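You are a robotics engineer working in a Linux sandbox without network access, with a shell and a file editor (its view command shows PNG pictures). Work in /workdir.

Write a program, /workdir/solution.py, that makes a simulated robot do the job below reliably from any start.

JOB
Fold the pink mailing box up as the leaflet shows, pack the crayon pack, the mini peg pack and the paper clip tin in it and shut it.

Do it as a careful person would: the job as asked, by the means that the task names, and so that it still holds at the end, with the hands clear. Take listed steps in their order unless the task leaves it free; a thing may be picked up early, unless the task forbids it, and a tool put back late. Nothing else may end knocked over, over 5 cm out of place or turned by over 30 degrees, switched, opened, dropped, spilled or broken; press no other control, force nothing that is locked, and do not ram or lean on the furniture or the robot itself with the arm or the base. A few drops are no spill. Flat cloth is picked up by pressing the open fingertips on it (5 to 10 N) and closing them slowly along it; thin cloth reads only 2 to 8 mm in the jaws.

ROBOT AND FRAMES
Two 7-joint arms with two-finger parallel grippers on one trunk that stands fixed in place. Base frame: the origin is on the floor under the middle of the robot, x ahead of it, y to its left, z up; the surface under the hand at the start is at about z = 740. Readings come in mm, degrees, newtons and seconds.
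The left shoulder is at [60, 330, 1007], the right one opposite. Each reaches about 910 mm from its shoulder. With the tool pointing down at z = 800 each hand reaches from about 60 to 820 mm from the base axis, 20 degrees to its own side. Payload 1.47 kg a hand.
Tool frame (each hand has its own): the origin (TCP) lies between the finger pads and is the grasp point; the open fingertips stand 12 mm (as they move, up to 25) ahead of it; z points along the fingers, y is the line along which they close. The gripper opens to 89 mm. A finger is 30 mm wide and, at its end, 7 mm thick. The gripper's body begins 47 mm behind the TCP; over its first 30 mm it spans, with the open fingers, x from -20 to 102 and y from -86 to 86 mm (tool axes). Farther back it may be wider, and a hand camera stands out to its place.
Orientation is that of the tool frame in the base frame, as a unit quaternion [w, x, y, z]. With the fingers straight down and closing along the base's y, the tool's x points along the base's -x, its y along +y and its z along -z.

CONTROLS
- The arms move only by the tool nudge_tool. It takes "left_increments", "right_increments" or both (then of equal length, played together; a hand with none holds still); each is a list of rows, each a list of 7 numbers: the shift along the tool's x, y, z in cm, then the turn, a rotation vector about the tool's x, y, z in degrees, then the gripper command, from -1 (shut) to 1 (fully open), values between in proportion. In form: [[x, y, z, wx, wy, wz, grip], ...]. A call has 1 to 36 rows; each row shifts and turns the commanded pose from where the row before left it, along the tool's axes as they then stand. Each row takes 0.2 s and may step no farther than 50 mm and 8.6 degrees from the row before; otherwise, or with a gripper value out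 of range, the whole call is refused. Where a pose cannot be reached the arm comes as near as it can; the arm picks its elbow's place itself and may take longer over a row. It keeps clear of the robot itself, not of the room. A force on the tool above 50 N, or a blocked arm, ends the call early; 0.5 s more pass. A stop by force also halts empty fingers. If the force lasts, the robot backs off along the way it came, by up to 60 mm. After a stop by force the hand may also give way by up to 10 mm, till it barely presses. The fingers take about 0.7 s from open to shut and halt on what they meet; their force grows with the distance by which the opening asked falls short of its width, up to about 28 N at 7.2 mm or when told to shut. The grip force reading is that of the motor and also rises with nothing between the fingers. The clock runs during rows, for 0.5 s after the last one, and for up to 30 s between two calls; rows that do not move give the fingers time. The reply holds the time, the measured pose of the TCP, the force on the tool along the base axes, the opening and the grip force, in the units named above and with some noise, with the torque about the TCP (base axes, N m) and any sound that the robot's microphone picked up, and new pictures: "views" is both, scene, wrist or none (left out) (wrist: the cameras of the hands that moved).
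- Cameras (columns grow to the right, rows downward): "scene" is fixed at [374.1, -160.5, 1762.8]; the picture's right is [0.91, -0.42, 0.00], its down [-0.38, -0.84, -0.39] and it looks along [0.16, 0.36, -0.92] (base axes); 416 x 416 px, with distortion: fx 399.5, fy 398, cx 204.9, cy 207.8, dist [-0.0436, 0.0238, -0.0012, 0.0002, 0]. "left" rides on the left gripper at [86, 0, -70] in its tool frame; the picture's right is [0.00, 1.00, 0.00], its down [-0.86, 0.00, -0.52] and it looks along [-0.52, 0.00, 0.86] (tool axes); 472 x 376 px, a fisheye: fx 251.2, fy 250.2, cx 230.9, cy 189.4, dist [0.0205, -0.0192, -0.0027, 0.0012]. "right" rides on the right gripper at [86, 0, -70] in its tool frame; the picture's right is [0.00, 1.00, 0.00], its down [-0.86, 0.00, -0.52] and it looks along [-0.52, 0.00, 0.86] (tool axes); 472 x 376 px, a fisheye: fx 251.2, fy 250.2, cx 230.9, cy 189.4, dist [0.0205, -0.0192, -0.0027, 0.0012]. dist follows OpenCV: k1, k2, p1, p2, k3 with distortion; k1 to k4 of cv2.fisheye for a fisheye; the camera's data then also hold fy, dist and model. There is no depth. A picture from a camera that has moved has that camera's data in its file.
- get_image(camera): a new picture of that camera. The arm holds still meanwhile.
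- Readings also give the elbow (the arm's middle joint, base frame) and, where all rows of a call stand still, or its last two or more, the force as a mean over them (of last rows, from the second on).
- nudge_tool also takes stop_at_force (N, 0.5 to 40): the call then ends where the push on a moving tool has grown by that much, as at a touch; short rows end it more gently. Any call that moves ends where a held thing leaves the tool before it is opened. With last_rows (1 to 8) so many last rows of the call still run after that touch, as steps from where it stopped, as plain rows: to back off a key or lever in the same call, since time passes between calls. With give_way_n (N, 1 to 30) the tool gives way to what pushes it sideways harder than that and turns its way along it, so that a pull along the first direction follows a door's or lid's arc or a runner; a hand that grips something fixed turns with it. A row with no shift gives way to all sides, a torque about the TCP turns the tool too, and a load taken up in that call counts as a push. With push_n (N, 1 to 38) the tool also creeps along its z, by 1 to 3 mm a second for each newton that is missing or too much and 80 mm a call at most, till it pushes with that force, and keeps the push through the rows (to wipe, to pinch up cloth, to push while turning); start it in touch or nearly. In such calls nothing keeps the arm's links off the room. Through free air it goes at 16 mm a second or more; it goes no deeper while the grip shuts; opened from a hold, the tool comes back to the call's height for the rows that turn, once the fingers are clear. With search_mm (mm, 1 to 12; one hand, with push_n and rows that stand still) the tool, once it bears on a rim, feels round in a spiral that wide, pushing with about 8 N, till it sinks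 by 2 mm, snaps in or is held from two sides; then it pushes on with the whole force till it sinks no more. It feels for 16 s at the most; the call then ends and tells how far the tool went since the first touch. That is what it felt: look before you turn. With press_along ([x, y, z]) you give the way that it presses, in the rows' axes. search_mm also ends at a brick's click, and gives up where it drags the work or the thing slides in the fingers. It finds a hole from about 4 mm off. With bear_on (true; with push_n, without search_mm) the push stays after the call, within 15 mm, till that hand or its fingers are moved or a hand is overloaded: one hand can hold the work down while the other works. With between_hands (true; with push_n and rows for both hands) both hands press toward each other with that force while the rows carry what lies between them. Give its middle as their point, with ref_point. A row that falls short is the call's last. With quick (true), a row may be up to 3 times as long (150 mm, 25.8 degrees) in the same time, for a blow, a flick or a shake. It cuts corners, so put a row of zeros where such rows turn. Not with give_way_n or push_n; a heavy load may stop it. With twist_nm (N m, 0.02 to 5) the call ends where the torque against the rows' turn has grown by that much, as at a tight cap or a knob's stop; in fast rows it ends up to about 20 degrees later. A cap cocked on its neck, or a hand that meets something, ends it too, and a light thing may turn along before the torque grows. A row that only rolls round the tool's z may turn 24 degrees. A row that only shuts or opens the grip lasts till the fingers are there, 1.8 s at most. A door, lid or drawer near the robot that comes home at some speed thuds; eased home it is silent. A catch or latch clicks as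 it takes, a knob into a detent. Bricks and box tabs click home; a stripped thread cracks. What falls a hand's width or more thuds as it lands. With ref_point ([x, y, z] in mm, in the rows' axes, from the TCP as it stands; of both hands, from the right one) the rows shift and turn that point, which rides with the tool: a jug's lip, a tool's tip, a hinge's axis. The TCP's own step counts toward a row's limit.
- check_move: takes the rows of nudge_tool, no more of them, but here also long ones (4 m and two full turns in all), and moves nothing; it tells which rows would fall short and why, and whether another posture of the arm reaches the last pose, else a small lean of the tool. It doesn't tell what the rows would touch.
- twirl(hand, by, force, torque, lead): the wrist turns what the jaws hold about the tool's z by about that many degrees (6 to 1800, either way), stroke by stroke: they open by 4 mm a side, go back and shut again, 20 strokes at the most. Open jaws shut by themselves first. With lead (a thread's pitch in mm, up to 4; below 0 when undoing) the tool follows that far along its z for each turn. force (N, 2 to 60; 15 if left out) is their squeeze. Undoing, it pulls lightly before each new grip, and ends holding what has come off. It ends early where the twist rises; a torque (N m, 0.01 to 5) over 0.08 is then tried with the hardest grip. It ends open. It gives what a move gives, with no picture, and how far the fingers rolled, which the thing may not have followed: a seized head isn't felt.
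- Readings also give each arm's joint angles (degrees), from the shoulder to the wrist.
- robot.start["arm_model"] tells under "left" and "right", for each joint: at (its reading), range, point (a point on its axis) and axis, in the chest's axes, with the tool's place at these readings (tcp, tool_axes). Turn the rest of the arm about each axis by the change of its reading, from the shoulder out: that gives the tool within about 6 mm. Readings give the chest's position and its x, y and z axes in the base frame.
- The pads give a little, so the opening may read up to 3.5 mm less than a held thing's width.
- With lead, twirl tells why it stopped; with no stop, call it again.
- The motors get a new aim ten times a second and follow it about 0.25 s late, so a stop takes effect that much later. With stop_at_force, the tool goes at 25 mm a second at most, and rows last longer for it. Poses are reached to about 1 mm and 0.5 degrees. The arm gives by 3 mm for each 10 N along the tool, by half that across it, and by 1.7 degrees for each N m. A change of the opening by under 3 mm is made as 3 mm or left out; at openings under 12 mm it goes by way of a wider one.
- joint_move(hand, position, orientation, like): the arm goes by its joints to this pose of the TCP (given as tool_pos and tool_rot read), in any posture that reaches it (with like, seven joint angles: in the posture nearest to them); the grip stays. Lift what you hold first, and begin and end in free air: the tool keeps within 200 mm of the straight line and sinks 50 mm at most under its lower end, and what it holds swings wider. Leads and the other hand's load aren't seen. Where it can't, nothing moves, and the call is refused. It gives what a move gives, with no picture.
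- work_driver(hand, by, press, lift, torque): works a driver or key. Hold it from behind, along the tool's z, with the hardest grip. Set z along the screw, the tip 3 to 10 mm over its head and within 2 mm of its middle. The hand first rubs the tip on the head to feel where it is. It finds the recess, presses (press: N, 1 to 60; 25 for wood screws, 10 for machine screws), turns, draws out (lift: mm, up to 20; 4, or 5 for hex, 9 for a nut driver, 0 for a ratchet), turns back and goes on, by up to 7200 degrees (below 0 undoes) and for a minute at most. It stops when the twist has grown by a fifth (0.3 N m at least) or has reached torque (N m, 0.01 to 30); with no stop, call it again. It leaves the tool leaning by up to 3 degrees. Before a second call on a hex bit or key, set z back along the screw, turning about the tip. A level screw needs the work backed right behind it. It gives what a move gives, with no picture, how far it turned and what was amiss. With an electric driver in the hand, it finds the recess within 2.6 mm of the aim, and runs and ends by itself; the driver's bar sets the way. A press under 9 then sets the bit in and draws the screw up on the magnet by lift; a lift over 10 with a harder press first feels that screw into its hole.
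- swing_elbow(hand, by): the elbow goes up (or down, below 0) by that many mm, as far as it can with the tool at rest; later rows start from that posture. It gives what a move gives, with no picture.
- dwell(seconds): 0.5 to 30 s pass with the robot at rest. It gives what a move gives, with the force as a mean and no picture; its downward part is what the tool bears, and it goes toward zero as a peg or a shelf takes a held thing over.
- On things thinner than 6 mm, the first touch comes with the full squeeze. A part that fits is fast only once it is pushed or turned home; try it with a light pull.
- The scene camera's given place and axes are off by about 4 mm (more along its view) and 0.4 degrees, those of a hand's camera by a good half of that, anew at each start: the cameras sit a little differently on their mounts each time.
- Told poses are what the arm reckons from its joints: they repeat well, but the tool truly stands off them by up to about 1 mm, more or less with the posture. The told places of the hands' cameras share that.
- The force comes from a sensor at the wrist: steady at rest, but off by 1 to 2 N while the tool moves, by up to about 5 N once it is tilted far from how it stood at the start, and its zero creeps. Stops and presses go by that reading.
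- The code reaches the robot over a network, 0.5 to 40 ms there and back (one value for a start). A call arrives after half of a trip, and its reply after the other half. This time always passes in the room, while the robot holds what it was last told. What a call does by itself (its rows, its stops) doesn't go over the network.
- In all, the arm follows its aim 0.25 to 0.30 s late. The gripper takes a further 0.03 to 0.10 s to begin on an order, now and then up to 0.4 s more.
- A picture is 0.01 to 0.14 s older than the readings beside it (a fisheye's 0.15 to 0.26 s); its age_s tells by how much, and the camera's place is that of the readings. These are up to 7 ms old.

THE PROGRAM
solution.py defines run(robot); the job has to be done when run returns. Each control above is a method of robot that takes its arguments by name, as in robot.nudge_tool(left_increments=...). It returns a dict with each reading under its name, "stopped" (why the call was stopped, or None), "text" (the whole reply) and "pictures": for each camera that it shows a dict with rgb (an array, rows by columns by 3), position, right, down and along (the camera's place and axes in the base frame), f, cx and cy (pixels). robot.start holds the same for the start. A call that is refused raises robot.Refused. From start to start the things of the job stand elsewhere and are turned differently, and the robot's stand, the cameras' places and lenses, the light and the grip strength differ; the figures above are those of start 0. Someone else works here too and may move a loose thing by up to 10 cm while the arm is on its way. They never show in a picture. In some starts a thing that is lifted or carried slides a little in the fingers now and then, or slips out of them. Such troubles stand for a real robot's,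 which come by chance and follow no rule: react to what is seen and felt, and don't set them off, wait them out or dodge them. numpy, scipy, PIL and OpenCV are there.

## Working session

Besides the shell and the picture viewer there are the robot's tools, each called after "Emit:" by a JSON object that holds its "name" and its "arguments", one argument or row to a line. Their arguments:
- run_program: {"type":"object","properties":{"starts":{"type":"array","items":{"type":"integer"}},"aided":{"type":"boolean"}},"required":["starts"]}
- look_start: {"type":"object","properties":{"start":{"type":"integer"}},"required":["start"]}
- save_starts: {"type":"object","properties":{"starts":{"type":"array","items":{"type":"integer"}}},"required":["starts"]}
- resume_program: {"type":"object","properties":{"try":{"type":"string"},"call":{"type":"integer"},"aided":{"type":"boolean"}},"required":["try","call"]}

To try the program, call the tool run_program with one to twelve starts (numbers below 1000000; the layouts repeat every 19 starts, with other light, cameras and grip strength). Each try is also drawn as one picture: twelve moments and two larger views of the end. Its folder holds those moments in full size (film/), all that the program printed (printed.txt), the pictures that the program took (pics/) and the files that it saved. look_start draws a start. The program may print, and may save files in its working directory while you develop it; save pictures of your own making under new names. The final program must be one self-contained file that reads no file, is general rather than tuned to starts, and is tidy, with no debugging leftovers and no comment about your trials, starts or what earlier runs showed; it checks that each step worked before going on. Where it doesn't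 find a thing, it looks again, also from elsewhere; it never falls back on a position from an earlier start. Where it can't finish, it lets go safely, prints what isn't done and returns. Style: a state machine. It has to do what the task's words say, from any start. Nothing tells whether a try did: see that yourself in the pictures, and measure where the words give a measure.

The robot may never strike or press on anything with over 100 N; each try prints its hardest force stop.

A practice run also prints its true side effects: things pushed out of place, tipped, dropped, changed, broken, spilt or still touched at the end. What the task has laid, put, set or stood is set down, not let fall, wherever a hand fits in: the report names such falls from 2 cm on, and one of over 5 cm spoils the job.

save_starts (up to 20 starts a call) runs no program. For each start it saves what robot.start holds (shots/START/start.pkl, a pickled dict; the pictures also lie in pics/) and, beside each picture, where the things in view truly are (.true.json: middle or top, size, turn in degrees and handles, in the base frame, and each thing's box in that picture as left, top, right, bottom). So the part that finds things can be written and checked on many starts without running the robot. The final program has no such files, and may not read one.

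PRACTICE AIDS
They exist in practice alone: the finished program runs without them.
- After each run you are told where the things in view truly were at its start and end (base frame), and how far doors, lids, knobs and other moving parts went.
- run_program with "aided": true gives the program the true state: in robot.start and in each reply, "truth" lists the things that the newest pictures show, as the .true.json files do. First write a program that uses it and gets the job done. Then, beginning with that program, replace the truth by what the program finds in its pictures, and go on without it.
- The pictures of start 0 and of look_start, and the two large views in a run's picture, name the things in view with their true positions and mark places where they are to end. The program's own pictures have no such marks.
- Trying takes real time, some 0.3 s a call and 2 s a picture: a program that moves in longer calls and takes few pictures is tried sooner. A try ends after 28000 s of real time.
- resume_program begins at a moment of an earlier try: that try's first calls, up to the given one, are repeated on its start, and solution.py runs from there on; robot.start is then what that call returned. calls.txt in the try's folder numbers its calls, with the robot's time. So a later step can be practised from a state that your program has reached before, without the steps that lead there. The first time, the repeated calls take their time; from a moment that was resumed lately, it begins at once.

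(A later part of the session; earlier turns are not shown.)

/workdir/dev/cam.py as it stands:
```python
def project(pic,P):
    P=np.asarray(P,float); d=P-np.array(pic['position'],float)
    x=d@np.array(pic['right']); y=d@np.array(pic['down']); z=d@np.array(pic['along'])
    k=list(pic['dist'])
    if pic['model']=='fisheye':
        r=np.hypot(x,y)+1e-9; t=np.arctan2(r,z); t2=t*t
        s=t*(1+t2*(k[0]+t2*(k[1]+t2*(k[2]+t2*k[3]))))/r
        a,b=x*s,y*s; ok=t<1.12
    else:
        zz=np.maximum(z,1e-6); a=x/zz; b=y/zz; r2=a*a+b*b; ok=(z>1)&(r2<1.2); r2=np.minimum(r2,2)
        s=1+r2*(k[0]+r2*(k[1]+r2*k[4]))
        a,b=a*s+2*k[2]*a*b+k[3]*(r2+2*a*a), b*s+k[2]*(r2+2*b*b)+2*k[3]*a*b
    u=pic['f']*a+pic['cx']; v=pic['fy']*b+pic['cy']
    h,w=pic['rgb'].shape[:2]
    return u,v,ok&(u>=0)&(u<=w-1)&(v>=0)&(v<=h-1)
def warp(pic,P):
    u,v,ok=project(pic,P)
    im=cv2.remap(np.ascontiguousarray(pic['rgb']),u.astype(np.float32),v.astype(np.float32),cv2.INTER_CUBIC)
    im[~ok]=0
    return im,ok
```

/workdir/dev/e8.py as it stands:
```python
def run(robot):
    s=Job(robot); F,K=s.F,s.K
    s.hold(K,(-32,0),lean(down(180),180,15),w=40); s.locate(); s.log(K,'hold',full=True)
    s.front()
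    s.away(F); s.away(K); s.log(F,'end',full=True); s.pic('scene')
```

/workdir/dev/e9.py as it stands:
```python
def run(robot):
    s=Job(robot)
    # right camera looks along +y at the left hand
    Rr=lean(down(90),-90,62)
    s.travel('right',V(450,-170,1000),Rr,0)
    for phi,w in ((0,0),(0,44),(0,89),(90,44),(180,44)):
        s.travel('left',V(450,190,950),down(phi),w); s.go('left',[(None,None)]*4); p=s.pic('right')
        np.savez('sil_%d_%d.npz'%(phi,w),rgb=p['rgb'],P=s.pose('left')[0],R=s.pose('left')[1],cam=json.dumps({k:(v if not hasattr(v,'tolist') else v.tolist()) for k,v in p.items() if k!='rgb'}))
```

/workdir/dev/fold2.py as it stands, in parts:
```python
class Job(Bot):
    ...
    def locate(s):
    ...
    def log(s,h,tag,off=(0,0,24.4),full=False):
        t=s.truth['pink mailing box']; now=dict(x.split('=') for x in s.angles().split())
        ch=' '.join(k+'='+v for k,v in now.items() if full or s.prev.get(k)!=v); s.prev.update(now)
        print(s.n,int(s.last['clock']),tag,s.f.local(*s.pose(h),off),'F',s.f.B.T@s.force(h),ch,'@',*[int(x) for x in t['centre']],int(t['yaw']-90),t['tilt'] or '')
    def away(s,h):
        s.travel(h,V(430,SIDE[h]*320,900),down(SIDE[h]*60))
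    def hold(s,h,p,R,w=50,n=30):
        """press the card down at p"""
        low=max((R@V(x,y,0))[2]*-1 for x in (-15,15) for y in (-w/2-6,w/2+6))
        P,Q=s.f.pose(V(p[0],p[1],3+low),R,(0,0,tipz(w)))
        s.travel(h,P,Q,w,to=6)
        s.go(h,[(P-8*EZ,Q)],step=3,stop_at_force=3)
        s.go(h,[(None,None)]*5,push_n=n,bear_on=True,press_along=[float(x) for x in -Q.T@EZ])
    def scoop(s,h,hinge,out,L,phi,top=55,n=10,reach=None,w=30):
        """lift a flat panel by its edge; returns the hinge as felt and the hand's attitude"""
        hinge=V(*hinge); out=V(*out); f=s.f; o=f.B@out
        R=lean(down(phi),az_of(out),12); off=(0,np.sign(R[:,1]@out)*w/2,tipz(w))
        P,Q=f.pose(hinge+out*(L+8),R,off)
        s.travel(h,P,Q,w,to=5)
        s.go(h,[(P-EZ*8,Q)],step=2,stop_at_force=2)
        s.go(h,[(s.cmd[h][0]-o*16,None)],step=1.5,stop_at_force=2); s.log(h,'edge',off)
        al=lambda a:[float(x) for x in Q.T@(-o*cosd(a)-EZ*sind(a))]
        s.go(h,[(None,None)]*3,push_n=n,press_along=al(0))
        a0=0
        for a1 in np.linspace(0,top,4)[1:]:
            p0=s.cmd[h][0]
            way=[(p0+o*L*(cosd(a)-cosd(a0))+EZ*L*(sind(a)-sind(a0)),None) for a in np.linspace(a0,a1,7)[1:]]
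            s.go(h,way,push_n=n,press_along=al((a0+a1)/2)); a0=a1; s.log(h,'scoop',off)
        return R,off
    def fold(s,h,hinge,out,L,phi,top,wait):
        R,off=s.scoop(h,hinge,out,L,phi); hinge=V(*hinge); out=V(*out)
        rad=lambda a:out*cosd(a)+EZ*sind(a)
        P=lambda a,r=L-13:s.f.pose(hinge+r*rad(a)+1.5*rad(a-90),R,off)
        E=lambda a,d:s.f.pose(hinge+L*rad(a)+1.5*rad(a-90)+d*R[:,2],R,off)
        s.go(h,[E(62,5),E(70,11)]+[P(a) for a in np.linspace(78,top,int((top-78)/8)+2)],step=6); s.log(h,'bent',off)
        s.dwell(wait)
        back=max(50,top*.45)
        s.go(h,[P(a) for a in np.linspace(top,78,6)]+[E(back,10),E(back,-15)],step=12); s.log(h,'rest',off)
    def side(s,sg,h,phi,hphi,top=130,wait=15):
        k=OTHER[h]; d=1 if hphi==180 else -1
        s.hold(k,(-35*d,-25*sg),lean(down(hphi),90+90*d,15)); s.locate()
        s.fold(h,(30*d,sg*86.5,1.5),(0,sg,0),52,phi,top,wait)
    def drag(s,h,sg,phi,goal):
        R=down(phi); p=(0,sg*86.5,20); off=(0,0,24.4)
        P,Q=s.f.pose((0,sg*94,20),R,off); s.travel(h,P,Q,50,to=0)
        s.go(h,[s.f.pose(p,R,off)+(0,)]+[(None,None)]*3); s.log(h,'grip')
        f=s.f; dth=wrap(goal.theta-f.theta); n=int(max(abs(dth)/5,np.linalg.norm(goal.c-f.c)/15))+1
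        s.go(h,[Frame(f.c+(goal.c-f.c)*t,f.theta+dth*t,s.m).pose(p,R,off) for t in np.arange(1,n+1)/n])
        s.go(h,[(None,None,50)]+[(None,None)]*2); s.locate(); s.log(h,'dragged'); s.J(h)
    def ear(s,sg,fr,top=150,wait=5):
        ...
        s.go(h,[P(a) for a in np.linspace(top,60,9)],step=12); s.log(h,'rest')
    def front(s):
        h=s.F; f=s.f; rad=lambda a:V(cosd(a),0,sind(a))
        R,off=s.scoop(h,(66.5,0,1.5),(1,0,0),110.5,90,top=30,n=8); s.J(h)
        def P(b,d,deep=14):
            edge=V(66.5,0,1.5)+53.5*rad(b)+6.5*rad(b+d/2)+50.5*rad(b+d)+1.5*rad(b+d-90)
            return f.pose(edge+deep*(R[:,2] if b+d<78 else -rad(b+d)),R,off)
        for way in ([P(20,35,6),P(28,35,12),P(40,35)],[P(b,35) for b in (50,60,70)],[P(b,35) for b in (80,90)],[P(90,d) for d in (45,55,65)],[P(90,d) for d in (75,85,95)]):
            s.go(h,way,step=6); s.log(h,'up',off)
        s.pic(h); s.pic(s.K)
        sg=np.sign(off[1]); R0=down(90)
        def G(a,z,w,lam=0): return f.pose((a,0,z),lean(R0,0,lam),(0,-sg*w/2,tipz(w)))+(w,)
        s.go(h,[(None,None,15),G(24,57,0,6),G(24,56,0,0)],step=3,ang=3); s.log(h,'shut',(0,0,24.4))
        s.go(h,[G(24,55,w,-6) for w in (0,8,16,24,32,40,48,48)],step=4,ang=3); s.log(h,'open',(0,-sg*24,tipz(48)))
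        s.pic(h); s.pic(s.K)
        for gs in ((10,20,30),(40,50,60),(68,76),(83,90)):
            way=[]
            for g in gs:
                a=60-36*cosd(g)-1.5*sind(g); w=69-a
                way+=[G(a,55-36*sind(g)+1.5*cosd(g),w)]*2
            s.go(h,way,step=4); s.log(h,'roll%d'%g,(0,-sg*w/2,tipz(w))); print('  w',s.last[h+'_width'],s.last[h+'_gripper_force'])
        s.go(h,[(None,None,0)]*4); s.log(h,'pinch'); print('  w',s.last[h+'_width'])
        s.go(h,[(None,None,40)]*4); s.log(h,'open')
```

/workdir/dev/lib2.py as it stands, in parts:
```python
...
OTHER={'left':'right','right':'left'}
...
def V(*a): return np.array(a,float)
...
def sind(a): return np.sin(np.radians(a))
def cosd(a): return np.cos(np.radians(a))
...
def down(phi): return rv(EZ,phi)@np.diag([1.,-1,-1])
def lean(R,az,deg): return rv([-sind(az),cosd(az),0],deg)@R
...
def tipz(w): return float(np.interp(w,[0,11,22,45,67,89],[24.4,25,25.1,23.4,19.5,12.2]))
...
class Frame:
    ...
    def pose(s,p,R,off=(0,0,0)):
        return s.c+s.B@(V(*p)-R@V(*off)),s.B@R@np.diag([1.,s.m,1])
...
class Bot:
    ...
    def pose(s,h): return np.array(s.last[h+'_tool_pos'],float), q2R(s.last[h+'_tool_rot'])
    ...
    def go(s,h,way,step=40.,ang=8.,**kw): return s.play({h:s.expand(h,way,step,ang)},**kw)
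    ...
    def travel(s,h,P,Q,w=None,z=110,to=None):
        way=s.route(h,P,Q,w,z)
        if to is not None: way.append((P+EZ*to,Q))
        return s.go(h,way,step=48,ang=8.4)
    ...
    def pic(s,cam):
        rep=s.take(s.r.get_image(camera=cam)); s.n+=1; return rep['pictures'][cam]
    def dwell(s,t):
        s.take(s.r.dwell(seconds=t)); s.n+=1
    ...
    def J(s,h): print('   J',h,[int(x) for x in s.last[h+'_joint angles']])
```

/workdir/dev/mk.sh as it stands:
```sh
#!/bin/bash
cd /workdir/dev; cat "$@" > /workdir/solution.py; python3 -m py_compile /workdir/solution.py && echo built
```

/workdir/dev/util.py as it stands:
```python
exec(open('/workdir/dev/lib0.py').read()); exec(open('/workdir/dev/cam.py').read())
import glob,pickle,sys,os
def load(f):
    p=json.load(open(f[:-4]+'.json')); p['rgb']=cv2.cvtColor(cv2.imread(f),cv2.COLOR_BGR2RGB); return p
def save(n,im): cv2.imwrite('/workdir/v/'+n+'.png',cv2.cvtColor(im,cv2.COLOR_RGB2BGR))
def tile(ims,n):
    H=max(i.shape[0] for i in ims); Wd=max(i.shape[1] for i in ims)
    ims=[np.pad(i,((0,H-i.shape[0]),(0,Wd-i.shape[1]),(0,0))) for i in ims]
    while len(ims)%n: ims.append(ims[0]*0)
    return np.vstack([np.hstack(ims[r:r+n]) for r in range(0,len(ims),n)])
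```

```bash
cd /workdir; ls runs/018_start11; cat > /tmp/sil.py <<'E'
exec(open('/workdir/dev/util.py').read())
ims=[]
for f,ax in (('0_0',0),('0_44',0),('90_44',1),('180_44',0)):
    d=np.load(glob.glob('/workdir/runs/018_start11/**/sil_%s.npz'%f,recursive=True)[0]); pic=json.loads(str(d['cam'])); pic['rgb']=d['rgb']
    P,R=d['P'],d['R']; k=1.6
    U,Z=np.meshgrid(np.arange(-140,140,1/k),np.arange(-330,40,1/k))
    im,_=warp(pic,P+U[...,None]*R[:,ax]+Z[...,None]*R[:,2]); im=im.copy()
    for u in range(-120,140,20): cv2.line(im,(int((u+140)*k),0),(int((u+140)*k),im.shape[0]),(255,0,0) if u==0 else (0,120,255),1) if u%40==0 else None
    for z in range(-320,40,40):
        cv2.line(im,(0,int((z+330)*k)),(im.shape[1],int((z+330)*k)),(255,0,0) if z==0 else (0,120,255),1); cv2.putText(im,str(z),(0,int((z+330)*k)),0,.4,(255,255,0))
    ims.append(im)
save('a',tile(ims,4))
E
python3 /tmp/sil.py
```

```text
calls.txt
film
film.png
pics
printed.txt
sil_0_0.npz
sil_0_44.npz
sil_0_89.npz
sil_180_44.npz
sil_90_44.npz
solution.py
```

View /workdir/v/a.png

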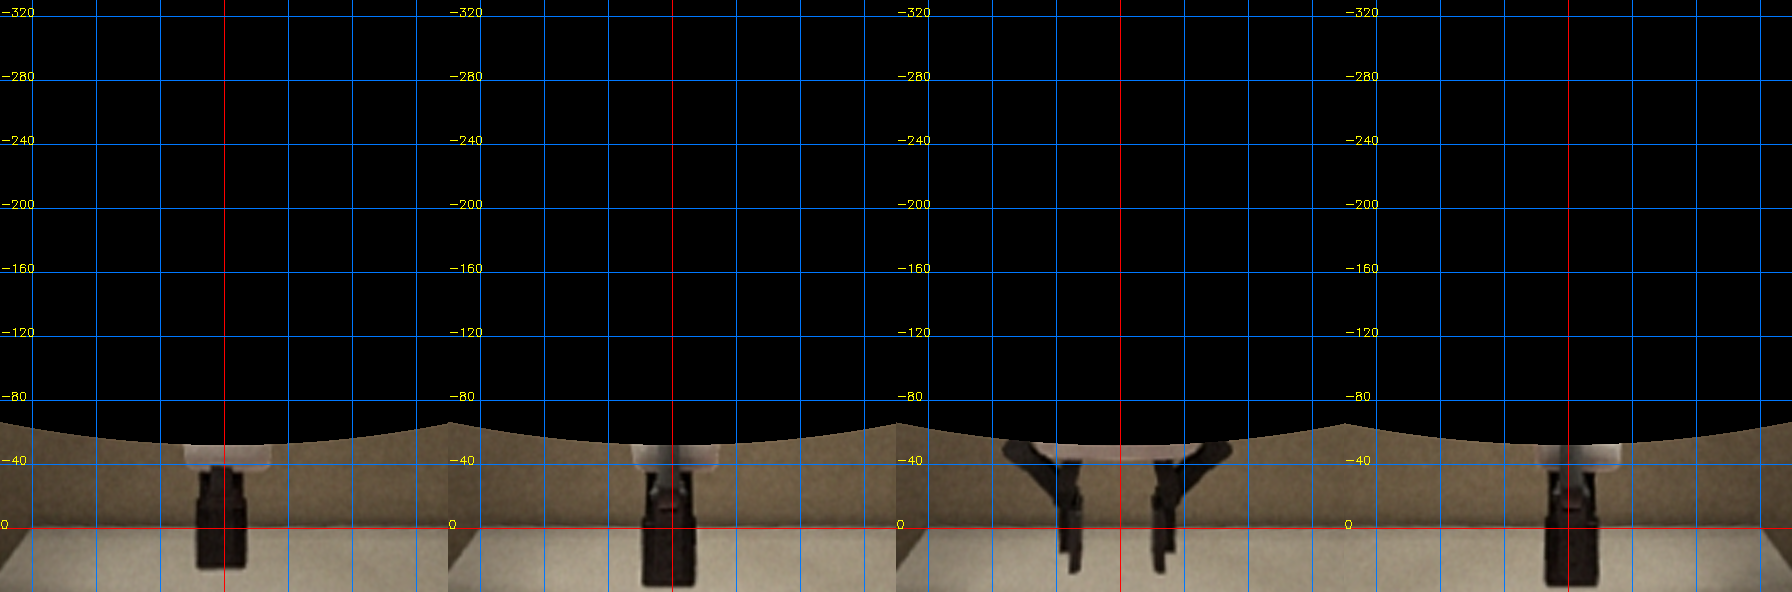

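```bash
cd /workdir/dev && sed -i 's/Rr=lean(down(90),-90,62)/Rr=lean(down(-90),-90,58)/; s/V(450,-170,1000),Rr,0/V(450,-150,1060),Rr,89/' e9.py && ./mk.sh lib2.py fold2.py e9.py
```

```text
built
```

Emit:
{"name": "resume_program", "arguments": {
  "try": "016_start11",
  "call": 59,
  "aided": false
}}

```text
start 11: the program crashed; ended at 193 s after 0 calls; force stops 0; side effects: none; picture: runs/019_start11/film.png
truly, at the start (base frame, mm): pink mailing box middle [465.0, -10.0, 741.0], turned 88.0 degrees; crayon pack middle [601.0, -243.0, 748.0], turned 169.0 degrees; pink mailing box inside top [463.0, -10.0, 743.0], turned 88.0 degrees; mini peg pack middle [699.0, 345.0, 748.0], turned 152.0 degrees; paper clip tin middle [719.0, -213.0, 748.0], turned 115.0 degrees; pink mailing box right side middle [469.0, 103.0, 741.0], turned to -0.0 degrees (shut 90.0, open 0.0); pink mailing box right back ear middle [377.0, 106.0, 741.0], turned to 0.0 degrees (shut 90.0, open 0.0); pink mailing box left side middle [461.0, -123.0, 741.0], turned to -0.0 degrees (shut 90.0, open 0.0); pink mailing box right front ear middle [561.0, 100.0, 741.0], turned to -0.0 degrees (shut 90.0, open 0.0); pink mailing box left back ear middle [368.0, -119.0, 741.0], turned to 0.0 degrees (shut 90.0, open 0.0); pink mailing box back wall middle [372.0, -6.0, 741.0], turned to -0.0 degrees (shut 90.0, open 0.0); pink mailing box right lid wing middle [284.0, 98.0, 741.0], turned to 0.0 degrees (shut 90.0, open 0.0); pink mailing box left front ear middle [553.0, -126.0, 741.0], turned to -0.0 degrees (shut 90.0, open 0.0); pink mailing box front wall middle [558.0, -13.0, 741.0], turned to -0.0 degrees (shut 90.0, open 0.0); pink mailing box left lid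 wing middle [277.0, -105.0, 741.0], turned to 0.0 degrees (shut 90.0, open 0.0); pink mailing box wall top middle [588.0, -14.0, 741.0], turned to -0.0 degrees (shut 90.0, open 0.0)
truly, at the end (base frame, mm): pink mailing box middle [463.0, -45.0, 741.0], turned -1.0 degrees; crayon pack middle [601.0, -243.0, 748.0], turned 169.0 degrees; pink mailing box inside top [463.0, -43.0, 743.0], turned -1.0 degrees; mini peg pack middle [699.0, 345.0, 748.0], turned 152.0 degrees; paper clip tin middle [719.0, -213.0, 748.0], turned 115.0 degrees; pink mailing box lid flap middle [466.0, 220.0, 742.0], turned to 0.0 degrees (shut 90.0, open 0.0); pink mailing box inner wall middle [461.0, -198.0, 742.0], turned to -0.0 degrees (shut 90.0, open 0.0); pink mailing box wall top middle [462.0, -168.0, 742.0], turned to -0.0 degrees (shut 90.0, open 0.0); pink mailing box front wall middle [462.0, -138.0, 742.0], turned to 0.0 degrees (shut 90.0, open 0.0); pink mailing box lid middle [465.0, 136.0, 742.0], turned to -0.1 degrees (shut 90.0, open 0.0); pink mailing box left front ear middle [395.0, -109.0, 776.0], turned to 87.9 degrees (shut 90.0, open 0.0); pink mailing box left lid wing middle [363.0, 140.0, 742.0], turned to 0.0 degrees (shut 90.0, open 0.0); pink mailing box right front ear middle [529.0, -110.0, 776.0], turned to 87.4 degrees (shut 90.0, open 0.0); pink mailing box right lid wing middle [566.0, 138.0, 742.0], turned to 0.1 degrees (shut 90.0, open 0.0); pink mailing box left side middle [368.0, -44.0, 767.0], turned to 71.7 degrees (shut 90.0, open 0.0); pink mailing box back wall middle [464.0, 48.0, 742.0], turned to 0.0 degrees (shut 90.0, open 0.0)
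truly, parts that move: pink mailing box right side turns from 90 (shut) to 0 (open) degrees: -0 at the start, -0 to -0 on the way, -0 at the end; pink mailing box right back ear turns from 90 (shut) to 0 (open) degrees: 0 at the start, 0 to 0 on the way, 0 at the end; pink mailing box left side turns from 90 (shut) to 0 (open) degrees: -0 at the start, -0 to 71.7 on the way, 71.7 at the end; pink mailing box right front ear turns from 90 (shut) to 0 (open) degrees: -0 at the start, -0 to 87.4 on the way, 87.4 at the end; pink mailing box left back ear turns from 90 (shut) to 0 (open) degrees: 0 at the start, 0 to 0 on the way, 0 at the end; pink mailing box back wall turns from 90 (shut) to 0 (open) degrees: -0 at the start, -0 to -0 on the way, 0 at the end; pink mailing box right lid wing turns from 90 (shut) to 0 (open) degrees: 0 at the start, 0 to 0.1 on the way, 0.1 at the end; pink mailing box left front ear turns from 90 (shut) to 0 (open) degrees: -0 at the start, -0 to 87.9 on the way, 87.9 at the end
Traceback (most recent call last):
  File "solution.py", line 211, in run
    s=Job(robot)
  File "solution.py", line 116, in __init__
    super().__init__(robot); s.m=m; s.F,s.K=('right','left') if m>0 else ('left','right'); s.locate(); s.prev={}
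                                                                                           ~~~~~~~~^^
  File "solution.py", line 118, in locate
    t=s.truth['pink mailing box']; c=V(*t['centre'][:2]); th=t['yaw']-90
      ~~~~~~~^^^^^^^^^^^^^^^^^^^^
KeyError: 'pink mailing box'
```

Emit:
{"name": "resume_program", "arguments": {
  "try": "016_start11",
  "call": 59,
  "aided": true
}}

```text
start 11: the program ran to its end; ended at 217 s after 16 calls; force stops 0; side effects: none; picture: runs/020_start11/film.png
truly, at the start (base frame, mm): pink mailing box middle [465.0, -10.0, 741.0], turned 88.0 degrees; crayon pack middle [601.0, -243.0, 748.0], turned 169.0 degrees; pink mailing box inside top [463.0, -10.0, 743.0], turned 88.0 degrees; mini peg pack middle [699.0, 345.0, 748.0], turned 152.0 degrees; paper clip tin middle [719.0, -213.0, 748.0], turned 115.0 degrees; pink mailing box right side middle [469.0, 103.0, 741.0], turned to -0.0 degrees (shut 90.0, open 0.0); pink mailing box right back ear middle [377.0, 106.0, 741.0], turned to 0.0 degrees (shut 90.0, open 0.0); pink mailing box left side middle [461.0, -123.0, 741.0], turned to -0.0 degrees (shut 90.0, open 0.0); pink mailing box right front ear middle [561.0, 100.0, 741.0], turned to -0.0 degrees (shut 90.0, open 0.0); pink mailing box left back ear middle [368.0, -119.0, 741.0], turned to 0.0 degrees (shut 90.0, open 0.0); pink mailing box back wall middle [372.0, -6.0, 741.0], turned to -0.0 degrees (shut 90.0, open 0.0); pink mailing box right lid wing middle [284.0, 98.0, 741.0], turned to 0.0 degrees (shut 90.0, open 0.0); pink mailing box left front ear middle [553.0, -126.0, 741.0], turned to -0.0 degrees (shut 90.0, open 0.0); pink mailing box front wall middle [558.0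, -13.0, 741.0], turned to -0.0 degrees (shut 90.0, open 0.0); pink mailing box left lid wing middle [277.0, -105.0, 741.0], turned to 0.0 degrees (shut 90.0, open 0.0); pink mailing box wall top middle [588.0, -14.0, 741.0], turned to -0.0 degrees (shut 90.0, open 0.0)
truly, at the end (base frame, mm): pink mailing box middle [463.0, -45.0, 741.0], turned -1.0 degrees; crayon pack middle [601.0, -243.0, 748.0], turned 169.0 degrees; pink mailing box inside top [463.0, -43.0, 743.0], turned -1.0 degrees; mini peg pack middle [699.0, 345.0, 748.0], turned 152.0 degrees; paper clip tin middle [719.0, -213.0, 748.0], turned 115.0 degrees; pink mailing box lid flap middle [466.0, 220.0, 742.0], turned to 0.0 degrees (shut 90.0, open 0.0); pink mailing box lid middle [465.0, 136.0, 742.0], turned to -0.1 degrees (shut 90.0, open 0.0); pink mailing box left lid wing middle [363.0, 140.0, 742.0], turned to 0.0 degrees (shut 90.0, open 0.0); pink mailing box right lid wing middle [566.0, 138.0, 742.0], turned to 0.1 degrees (shut 90.0, open 0.0); pink mailing box left back ear middle [397.0, 21.0, 776.0], turned to 86.5 degrees (shut 90.0, open 0.0); pink mailing box back wall middle [464.0, 48.0, 742.0], turned to 0.0 degrees (shut 90.0, open 0.0); pink mailing box right back ear middle [531.0, 20.0, 776.0], turned to 84.7 degrees (shut 90.0, open 0.0); pink mailing box left front ear middle [395.0, -109.0, 776.0], turned to 87.9 degrees (shut 90.0, open 0.0); pink mailing box right front ear middle [529.0, -110.0, 776.0], turned to 87.4 degrees (shut 90.0, open 0.0); pink mailing box left side middle [368.0, -44.0, 767.0], turned to 71.7 degrees (shut 90.0, open 0.0); pink mailing box right side middle [558.0, -46.0, 767.0], turned to 71.9 degrees (shut 90.0, open 0.0)
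truly, parts that move: pink mailing box right side turns from 90 (shut) to 0 (open) degrees: -0 at the start, -0 to 71.9 on the way, 71.9 at the end; pink mailing box right back ear turns from 90 (shut) to 0 (open) degrees: 0 at the start, 0 to 84.7 on the way, 84.7 at the end; pink mailing box left side turns from 90 (shut) to 0 (open) degrees: -0 at the start, -0 to 71.7 on the way, 71.7 at the end; pink mailing box right front ear turns from 90 (shut) to 0 (open) degrees: -0 at the start, -0 to 87.4 on the way, 87.4 at the end; pink mailing box left back ear turns from 90 (shut) to 0 (open) degrees: 0 at the start, 0 to 86.5 on the way, 86.5 at the end; pink mailing box back wall turns from 90 (shut) to 0 (open) degrees: -0 at the start, -0 to -0 on the way, 0 at the end; pink mailing box right lid wing turns from 90 (shut) to 0 (open) degrees: 0 at the start, 0 to 0.1 on the way, 0.1 at the end; pink mailing box left front ear turns from 90 (shut) to 0 (open) degrees: -0 at the start, -0 to 87.9 on the way, 87.9 at the end
```

```bash
cd /workdir; sed -i 's/018_/020_/' /tmp/sil.py; python3 /tmp/sil.py
```

```text
(no output)
```

View /workdir/v/a.png

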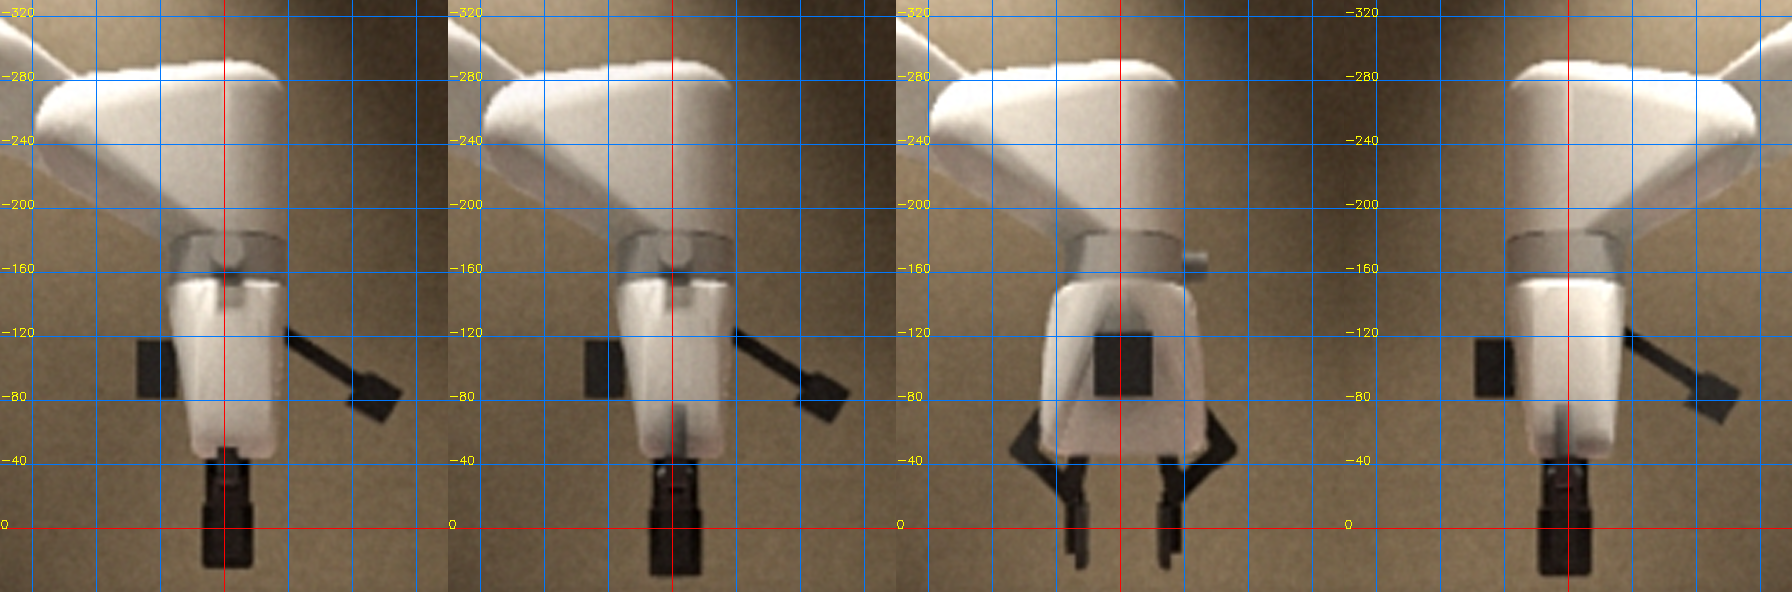

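```bash
cd /workdir/dev && cat > clear.py <<'E'
def hand_boxes(w):
    k=np.interp(w,[0,44,89],[53,71,86]); t=tipz(w)
    B=[(-15,15,w/2,w/2+11.5,t-55,t),(-15,15,-w/2-11.5,-w/2,t-55,t),(-13,13,-k,k,-62,-40),(-13,13,-(k+w/2+12)/2,(k+w/2+12)/2,-45,-28),
       (-22,31,-51,51,-100,-45),(-36,36,-46,46,-155,-100),(-56,-30,-17,17,-118,-82),(76,110,-17,17,-98,-66),(36,80,-6,6,-125,-88),(-39,39,-39,39,-292,-155)]
    return np.array(B,float).reshape(-1,3,2)
def hand_points(w):
    return np.vstack([np.stack(np.meshgrid(*[np.linspace(a,b,int((b-a)/14)+2) for a,b in box]),-1).reshape(-1,3) for box in hand_boxes(w)])
def hand_gap(A,B):
    out=[]
    for (p,R,w),(p2,R2,w2) in ((A,B),(B,A)):
        X=(hand_points(w)@R.T+p-p2)@R2; bx=hand_boxes(w2)
        d=np.maximum(bx[None,:,:,0]-X[:,None],X[:,None]-bx[None,:,:,1])
        d=np.linalg.norm(np.maximum(d,0),axis=2)+np.minimum(d.max(2),0)
        out.append((d.min(),int(d.min(0).argmin())))
    return min(o[0] for o in out),out[1][1],out[0][1]
_play=Bot.play
def _checked(s,tracks,**kw):
    if len(tracks)==1:
        (h,t),=tracks.items(); o=OTHER[h]; B=s.pose(o)+(s.w[o],)
        near=[x for x in t[::2]+t[-1:] if np.linalg.norm(x[0]-B[0])<260]
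        if near:
            g=min(hand_gap(x,B) for x in near)
            if g[0]<12: print('   GAP',h,round(g[0]),g[1:])
    return _play(s,tracks,**kw)
Bot.play=_checked
E
python3 - <<'E'
import re
s=open('fold2.py').read()
i=s.index('    def front(s):')
s=s[:i]+'''    def front(s):
        h=s.F; f=s.f; rad=lambda a:V(cosd(a),0,sind(a))
        R,off=s.scoop(h,(122,0,1.5),(1,0,0),55,90,top=66,n=13,soft=True); s.J(h); s.dwell(3)
        R=lean(down(90),0,24); T=lambda a,z:f.pose((a,0,z),R,off)
        s.go(h,[T(160,58),T(182,40),T(185,10)],step=8); s.log(h,'rel',off)
        def P(b,d,deep=16):
            edge=V(66.5,0,1.5)+53.5*rad(b)+6.5*rad(b+d/2)+50.5*rad(b+d)+1.5*rad(b+d-90)
            return f.pose(edge+deep*(R[:,2] if b+d<66 else -rad(b+d)),R,off)
        for way in ([P(0,30),P(8,35),P(16,40)],[P(b,40) for b in (24,32,40)],[P(b,40) for b in (50,60,70)],[P(b,40,18) for b in (80,90)],[P(90,d,20) for d in (45,55,65)],[P(90,d,20) for d in (75,85,95)]):
            s.go(h,way,step=6); s.log(h,'up',off)
        s.pic(h)
        sg=np.sign(off[1]); R0=down(90)
        def G(a,z,w,lam=0): return f.pose((a,0,z),lean(R0,0,lam),(0,-sg*w/2,tipz(w)))+(w,)
        O=lambda w,lam:f.pose((30,0,54),lean(R0,0,lam),(0,sg*w/2,tipz(w)))+(w,)
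        s.go(h,[O(w,24) for w in (24,18,12,6,0,0)]+[G(30,55,0,0)],step=4,ang=5); s.log(h,'shut',(0,0,24.4))
        s.go(h,[G(30,55,w,-3) for w in (0,8,16,24,32,41,41)],step=4,ang=3); s.log(h,'open',(0,-sg*20.5,tipz(41)))
        s.pic(h)
        for gs in ((10,20,30),(40,50,60),(68,76),(83,90)):
            way=[]
            for g in gs:
                r=np.interp(g,[0,50],[30,36]); a=60-r*cosd(g)-1.5*sind(g); w=69.5-a
                way+=[G(a,55-r*sind(g)+1.5*cosd(g),w)]*2
            s.go(h,way,step=4); s.log(h,'roll%d'%g,(0,-sg*w/2,tipz(w))); print('  w',s.last[h+'_width'],s.last[h+'_gripper_force'])
        s.go(h,[(None,None,0)]*4); s.log(h,'pinch'); print('  w',s.last[h+'_width'])
        s.go(h,[(None,None,40)]*4); s.log(h,'open')
'''
s=s.replace("top=55,n=10,reach=None,w=30","top=55,n=10,soft=False,w=30")
s=s.replace("""        s.go(h,[(s.cmd[h][0]-o*16,None)],step=1.5,stop_at_force=2); s.log(h,'edge',off)""","""        s.go(h,[(s.cmd[h][0]-o*16,None)],step=1.5,stop_at_force=4); s.log(h,'edge',off)""")
s=s.replace("s.go(h,[(None,None)]*3,push_n=n,press_along=al(0))","s.go(h,[(None,None)]*3,push_n=7 if soft else n,press_along=al(0)); s.log(h,'push',off)")
open('fold2.py','w').write(s)
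E
sed -i 's/s.hold(K,(-32,0),lean(down(180),180,15),w=40)/s.hold(K,(-34,0),lean(down(180),180,25),w=0)/' e8.py; ./mk.sh lib2.py clear.py fold2.py e8.py
```

```text
built
```

Emit:
{"name": "resume_program", "arguments": {
  "try": "016_start11",
  "call": 59,
  "aided": true
}}

```text
start 11: the program ran to its end; ended at 262 s after 31 calls; force stops 0; side effects: none; picture: runs/021_start11/film.png
truly, at the start (base frame, mm): pink mailing box middle [465.0, -10.0, 741.0], turned 88.0 degrees; crayon pack middle [601.0, -243.0, 748.0], turned 169.0 degrees; pink mailing box inside top [463.0, -10.0, 743.0], turned 88.0 degrees; mini peg pack middle [699.0, 345.0, 748.0], turned 152.0 degrees; paper clip tin middle [719.0, -213.0, 748.0], turned 115.0 degrees; pink mailing box right side middle [469.0, 103.0, 741.0], turned to -0.0 degrees (shut 90.0, open 0.0); pink mailing box right back ear middle [377.0, 106.0, 741.0], turned to 0.0 degrees (shut 90.0, open 0.0); pink mailing box left side middle [461.0, -123.0, 741.0], turned to -0.0 degrees (shut 90.0, open 0.0); pink mailing box right front ear middle [561.0, 100.0, 741.0], turned to -0.0 degrees (shut 90.0, open 0.0); pink mailing box left back ear middle [368.0, -119.0, 741.0], turned to 0.0 degrees (shut 90.0, open 0.0); pink mailing box back wall middle [372.0, -6.0, 741.0], turned to -0.0 degrees (shut 90.0, open 0.0); pink mailing box right lid wing middle [284.0, 98.0, 741.0], turned to 0.0 degrees (shut 90.0, open 0.0); pink mailing box left front ear middle [553.0, -126.0, 741.0], turned to -0.0 degrees (shut 90.0, open 0.0); pink mailing box front wall middle [558.0, -13.0, 741.0], turned to -0.0 degrees (shut 90.0, open 0.0); pink mailing box left lid wing middle [277.0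, -105.0, 741.0], turned to 0.0 degrees (shut 90.0, open 0.0); pink mailing box wall top middle [588.0, -14.0, 741.0], turned to -0.0 degrees (shut 90.0, open 0.0)
truly, at the end (base frame, mm): pink mailing box middle [468.0, -47.0, 741.0], turned -1.0 degrees; crayon pack middle [601.0, -243.0, 748.0], turned 169.0 degrees; pink mailing box inside top [468.0, -45.0, 743.0], turned -1.0 degrees; mini peg pack middle [699.0, 345.0, 748.0], turned 152.0 degrees; paper clip tin middle [719.0, -213.0, 748.0], turned 115.0 degrees; pink mailing box lid flap middle [471.0, 218.0, 742.0], turned to 0.0 degrees (shut 90.0, open 0.0); pink mailing box inner wall middle [467.0, -148.0, 809.0], turned to 59.0 degrees (shut 90.0, open 0.0); pink mailing box wall top middle [467.0, -154.0, 782.0], turned to 3.1 degrees (shut 90.0, open 0.0); pink mailing box front wall middle [467.0, -133.0, 760.0], turned to 45.0 degrees (shut 90.0, open 0.0); pink mailing box lid middle [470.0, 134.0, 742.0], turned to -0.2 degrees (shut 90.0, open 0.0); pink mailing box left lid wing middle [369.0, 138.0, 742.0], turned to 0.0 degrees (shut 90.0, open 0.0); pink mailing box left front ear middle [404.0, -114.0, 773.0], turned to 81.9 degrees (shut 90.0, open 0.0); pink mailing box right front ear middle [530.0, -116.0, 773.0], turned to 81.2 degrees (shut 90.0, open 0.0); pink mailing box right lid wing middle [572.0, 136.0, 742.0], turned to 0.1 degrees (shut 90.0, open 0.0); pink mailing box left side middle [376.0, -46.0, 768.0], turned to 78.4 degrees (shut 90.0, open 0.0); pink mailing box back wall middle [469.0, 46.0, 742.0], turned to 0.2 degrees (shut 90.0, open 0.0)
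truly, parts that move: pink mailing box right side turns from 90 (shut) to 0 (open) degrees: -0 at the start, -0 to 78.8 on the way, 78.8 at the end; pink mailing box right back ear turns from 90 (shut) to 0 (open) degrees: 0 at the start, 0 to 84.7 on the way, 84.6 at the end; pink mailing box left side turns from 90 (shut) to 0 (open) degrees: -0 at the start, -0 to 78.4 on the way, 78.4 at the end; pink mailing box right front ear turns from 90 (shut) to 0 (open) degrees: -0 at the start, -0 to 107.1 on the way, 81.2 at the end; pink mailing box left back ear turns from 90 (shut) to 0 (open) degrees: 0 at the start, 0 to 86.8 on the way, 86.5 at the end; pink mailing box back wall turns from 90 (shut) to 0 (open) degrees: -0 at the start, -0 to 0.4 on the way, 0.2 at the end; pink mailing box right lid wing turns from 90 (shut) to 0 (open) degrees: 0 at the start, 0 to 0.1 on the way, 0.1 at the end; pink mailing box left front ear turns from 90 (shut) to 0 (open) degrees: -0 at the start, -0 to 106.3 on the way, 81.9 at the end
3 198 hold [-34.2   0.    8.4] F [-4.9 -8.7 30.1] LBE=86 LFE=88 LS=72 RBE=85 RFE=87 RS=72 @ 465 -46 741 -91 
6 203 edge [185.   -1.3   1.5] F [-0.1 -0.   0.5] LBE=87 @ 466 -47 741 -91 
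7 204 push [177.5  -0.1   1.4] F [ 3.6 -1.1  2.5]  @ 466 -47 741 -91 
8 206 scoop [172.3   0.3  20.9] F [12.5 -1.6  2.6] IW=10 WT=10 @ 467 -47 741 -91 
9 208 scoop [159.3   0.7  39.7] F [10.5 -2.3  6.4] IW=31 WT=16 @ 467 -46 741 -91 
10 210 scoop [137.6   0.7  52.5] F [ 4.9 -2.7  8.7] IW=64 WT=12 @ 467 -46 741 -91 
   J right [117, -31, -101, 137, -33, 37, 40]
12 216 rel [183.   -1.3   7.1] F [-0.1  0.1  0.7] IW=29 @ 467 -46 741 -91 
13 219 up [146.6  -0.   46.7] F [ 1.   0.1 -0.3] FW=10 IW=45 WT=7 @ 467 -47 741 -91 
14 222 up [118.7  -0.1  74.5] F [ 1.7  0.5 -0.3] FW=27 IW=55 WT=10 @ 467 -47 741 -91 
15 224 up [75.2  0.4 91. ] F [ 1.7 -0.7  1.2] FW=54 IW=58 WT=11 @ 468 -47 741 -91 
16 226 up [45.4  0.1 86.7] F [ 1.4 -0.9  1.8] FW=72 IW=62 WT=12 @ 468 -47 741 -91 
17 227 up [36.2  0.2 75.3] F [1.  0.6 3.9] FW=75 IW=75 LBE=86 RFE=88 WT=13 @ 468 -47 741 -91 
18 228 up [31.4  0.4 59. ] F [0.8 0.6 3.7] FW=87 IW=74 LFE=106 LS=74 RFE=107 RS=74 WT=12 @ 468 -47 741 -91 
   GAP right 6 (2, 6)
20 231 shut [23.3  0.6 63.1] F [-4.1 -1.8 15.4] FW=86 IW=80 LFE=103 LS=75 RFE=104 RS=75 WT=10 @ 468 -47 741 -91 
   GAP right 2 (2, 6)
21 234 open [29.9 -0.1 55.8] F [ 0.  -0.8  3.7] FW=57 IW=92 LFE=88 RFE=82 WT=11 @ 468 -47 741 -91 
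   GAP right 6 (2, 6)
23 237 roll30 [29.7  0.4 41.3] F [0.9 0.  4.9] FW=66 IW=91 LFE=96 RFE=95 @ 468 -47 741 -91 
  w 43.6 1.1
   GAP right 12 (2, 6)
24 239 roll60 [38.1  0.4 27.6] F [-1.  -0.   7.6] FW=64 IW=93 LFE=93 LS=76 RFE=92 RS=76 @ 468 -47 741 -91 
  w 35.2 5.5
25 240 roll76 [46.7  0.8 25. ] F [-1.  -1.4 10.8] FW=59 IW=94 LFE=87 RFE=87 WT=10 @ 468 -47 741 -91 
  w 31.2 7.4
26 242 roll90 [55.3  1.  25.3] F [-1.2 -2.3 14.9] FW=55 IW=95 LFE=82 LS=77 RFE=82 RS=77 @ 468 -47 741 -91 
  w 31.2 7.3
27 248 pinch [61.3  1.2 24.5] F [-0.9 -1.5 12.9] FW=54 IW=97 LS=78 RFE=81 RS=79 @ 468 -47 741 -91 
  w 31.2
28 255 open [60.7  1.2 27.3] F [0.2 0.1 4.7] FW=46 IW=101 @ 468 -47 741 -91 
30 262 end [274.1 -30.6 133.3] F [0.1 0.3 0.4] FW=45 IW=59 LFE=82 LS=78 RFE=81 WT=3 @ 468 -47 741 -91
```

```bash
cd /workdir/dev && python3 - <<'E'
s=open('fold2.py').read()
i=s.index('    def front(s):')
s=s[:i]+'''    def right_side(s,h,sg,phi):
        R=down(phi); P=lambda v:s.f.pose((0,sg*v,36),R,(0,0,24.4))
        s.travel(h,*P(118),0,z=80,to=0); s.go(h,[P(92.5),P(92.5)],step=6); s.log(h,'sidepush'); s.go(h,[P(108)],step=8); s.log(h,'siderest')
    def front(s):
        h=s.F; f=s.f; rad=lambda a:V(cosd(a),0,sind(a))
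        R,off=s.scoop(h,(122,0,1.5),(1,0,0),55,90,top=56,n=13,soft=True); s.dwell(2)
        R=lean(down(90),0,24); T=lambda a,z:f.pose((a,0,z),R,off)
        s.go(h,[T(165,52),T(182,36),T(185,9)],step=10); s.log(h,'rel',off)
        def P(b,d,deep=16):
            edge=V(66.5,0,1.5)+60*rad(b)+50.5*rad(b+d)+1.5*rad(b+d-90)
            return f.pose(edge+deep*(R[:,2] if b+d<66 else -rad(b+d)),R,off)
        s.go(h,[P(0,30),P(8,38),P(16,45)]+[P(b,50) for b in (24,32,40,50,60,70,80,88)],step=8); s.log(h,'up',off)
        s.dwell(3)
        s.go(h,[P(b,50) for b in (70,55,40)]+[T(135,100),T(135,125)],step=12); s.log(h,'rel',off)
    def roll(s):
        h=s.F; f=s.f; R0=down(90); sg=np.sign(R0[0,1])
        def G(a,z,w,lam): return f.pose((a,0,z),lean(R0,0,lam),(0,-sg*w/2,tipz(w)))+(w,)
        L=lambda t,w:s.log(h,t,(0,-sg*w/2,tipz(w)))
        s.go(h,[G(140,120,66,15),G(140,78,66,15)],step=20)
        s.go(h,[G(112,80,66,15),G(85,88,66,15),G(60,86,66,15),G(44,76,66,15)],step=8); L('in',66)
        s.go(h,[G(34,64,66,15),G(31,54,66,15)],step=5); L('down',66)
        s.go(h,[G(31,54,w,15) for w in (60,54,48,42,42)],step=5); L('close',42)
        s.pic(h)
        for gs in ((20,30),(40,50),(60,68),(76,83),(90,)):
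            way=[]
            for g in gs:
                r=np.interp(g,[10,50],[31,36]); a=60-r*cosd(g)-1.5*sind(g); lam=np.interp(g,[10,60],[15,0]); z=55-r*sind(g)+1.5*cosd(g)
                w=(69-a)/cosd(lam)
                way+=[G(a,z,w,lam)]*2
            s.go(h,way,step=4); L('roll%d'%g,w); print('  w',round(w),s.last[h+'_width'],s.last[h+'_gripper_force'])
        s.go(h,[(None,None,0)]*4); s.log(h,'pinch'); print('  w',s.last[h+'_width'])
        s.go(h,[(None,None,40)]*4); s.log(h,'open')
'''
s=s.replace("""        s.go(h,[(s.cmd[h][0]-o*16,None)],step=1.5,stop_at_force=4); s.log(h,'edge',off)\n""","")
s=s.replace("s.go(h,[(None,None)]*3,push_n=7 if soft else n","s.go(h,[(None,None)]*6,push_n=7 if soft else n")
s=s.replace("a0=a1; s.log(h,'scoop',off)","a0=a1\n        s.log(h,'scoop',off)")
s=s.replace("""        s.go(h,[E(62,5),E(70,11)]+[P(a) for a in np.linspace(78,top,int((top-78)/8)+2)],step=6); s.log(h,'bent',off)""",
"""        s.go(h,[E(58,2)],step=6); s.log(h,'t1',off); s.go(h,[E(62,5)],step=6); s.log(h,'t2',off)
        s.go(h,[E(70,11)]+[P(a) for a in np.linspace(78,top,int((top-78)/8)+2)],step=6); s.log(h,'bent',off)""")
open('fold2.py','w').write(s)
E
cat > e7.py <<'E'
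def run(robot):
    s=Job(robot); F,K=s.F,s.K
    s.away('left'); s.away('right'); s.locate()
    s.hold(K,(0,45),lean(down(0),90,15),w=0); s.locate()
    s.fold(F,(0,-86.5,1.5),(0,-1,0),52,0,142,6)
    s.away(K)
    s.drag(F,-1,0,Frame((460,-40),-90))
    s.away(F)
    s.side(1,F,0,180,top=152,wait=6)
    s.ear(1,1); s.ear(-1,1)
    s.away(K)
    s.hold(F,(35,0),lean(down(0),0,15)); s.locate()
    s.ear(1,-1); s.ear(-1,-1)
    s.away(F); s.away(K)
    s.hold(K,(-34,0),lean(down(180),180,25),w=0); s.locate()
    s.right_side(F,1,0); s.right_side(F,-1,0)
    s.front(); s.roll()
    s.away(F); s.away(K); s.log(F,'end',full=True); s.pic('scene')
E
./mk.sh lib2.py clear.py fold2.py e7.py
```

```text
built
```

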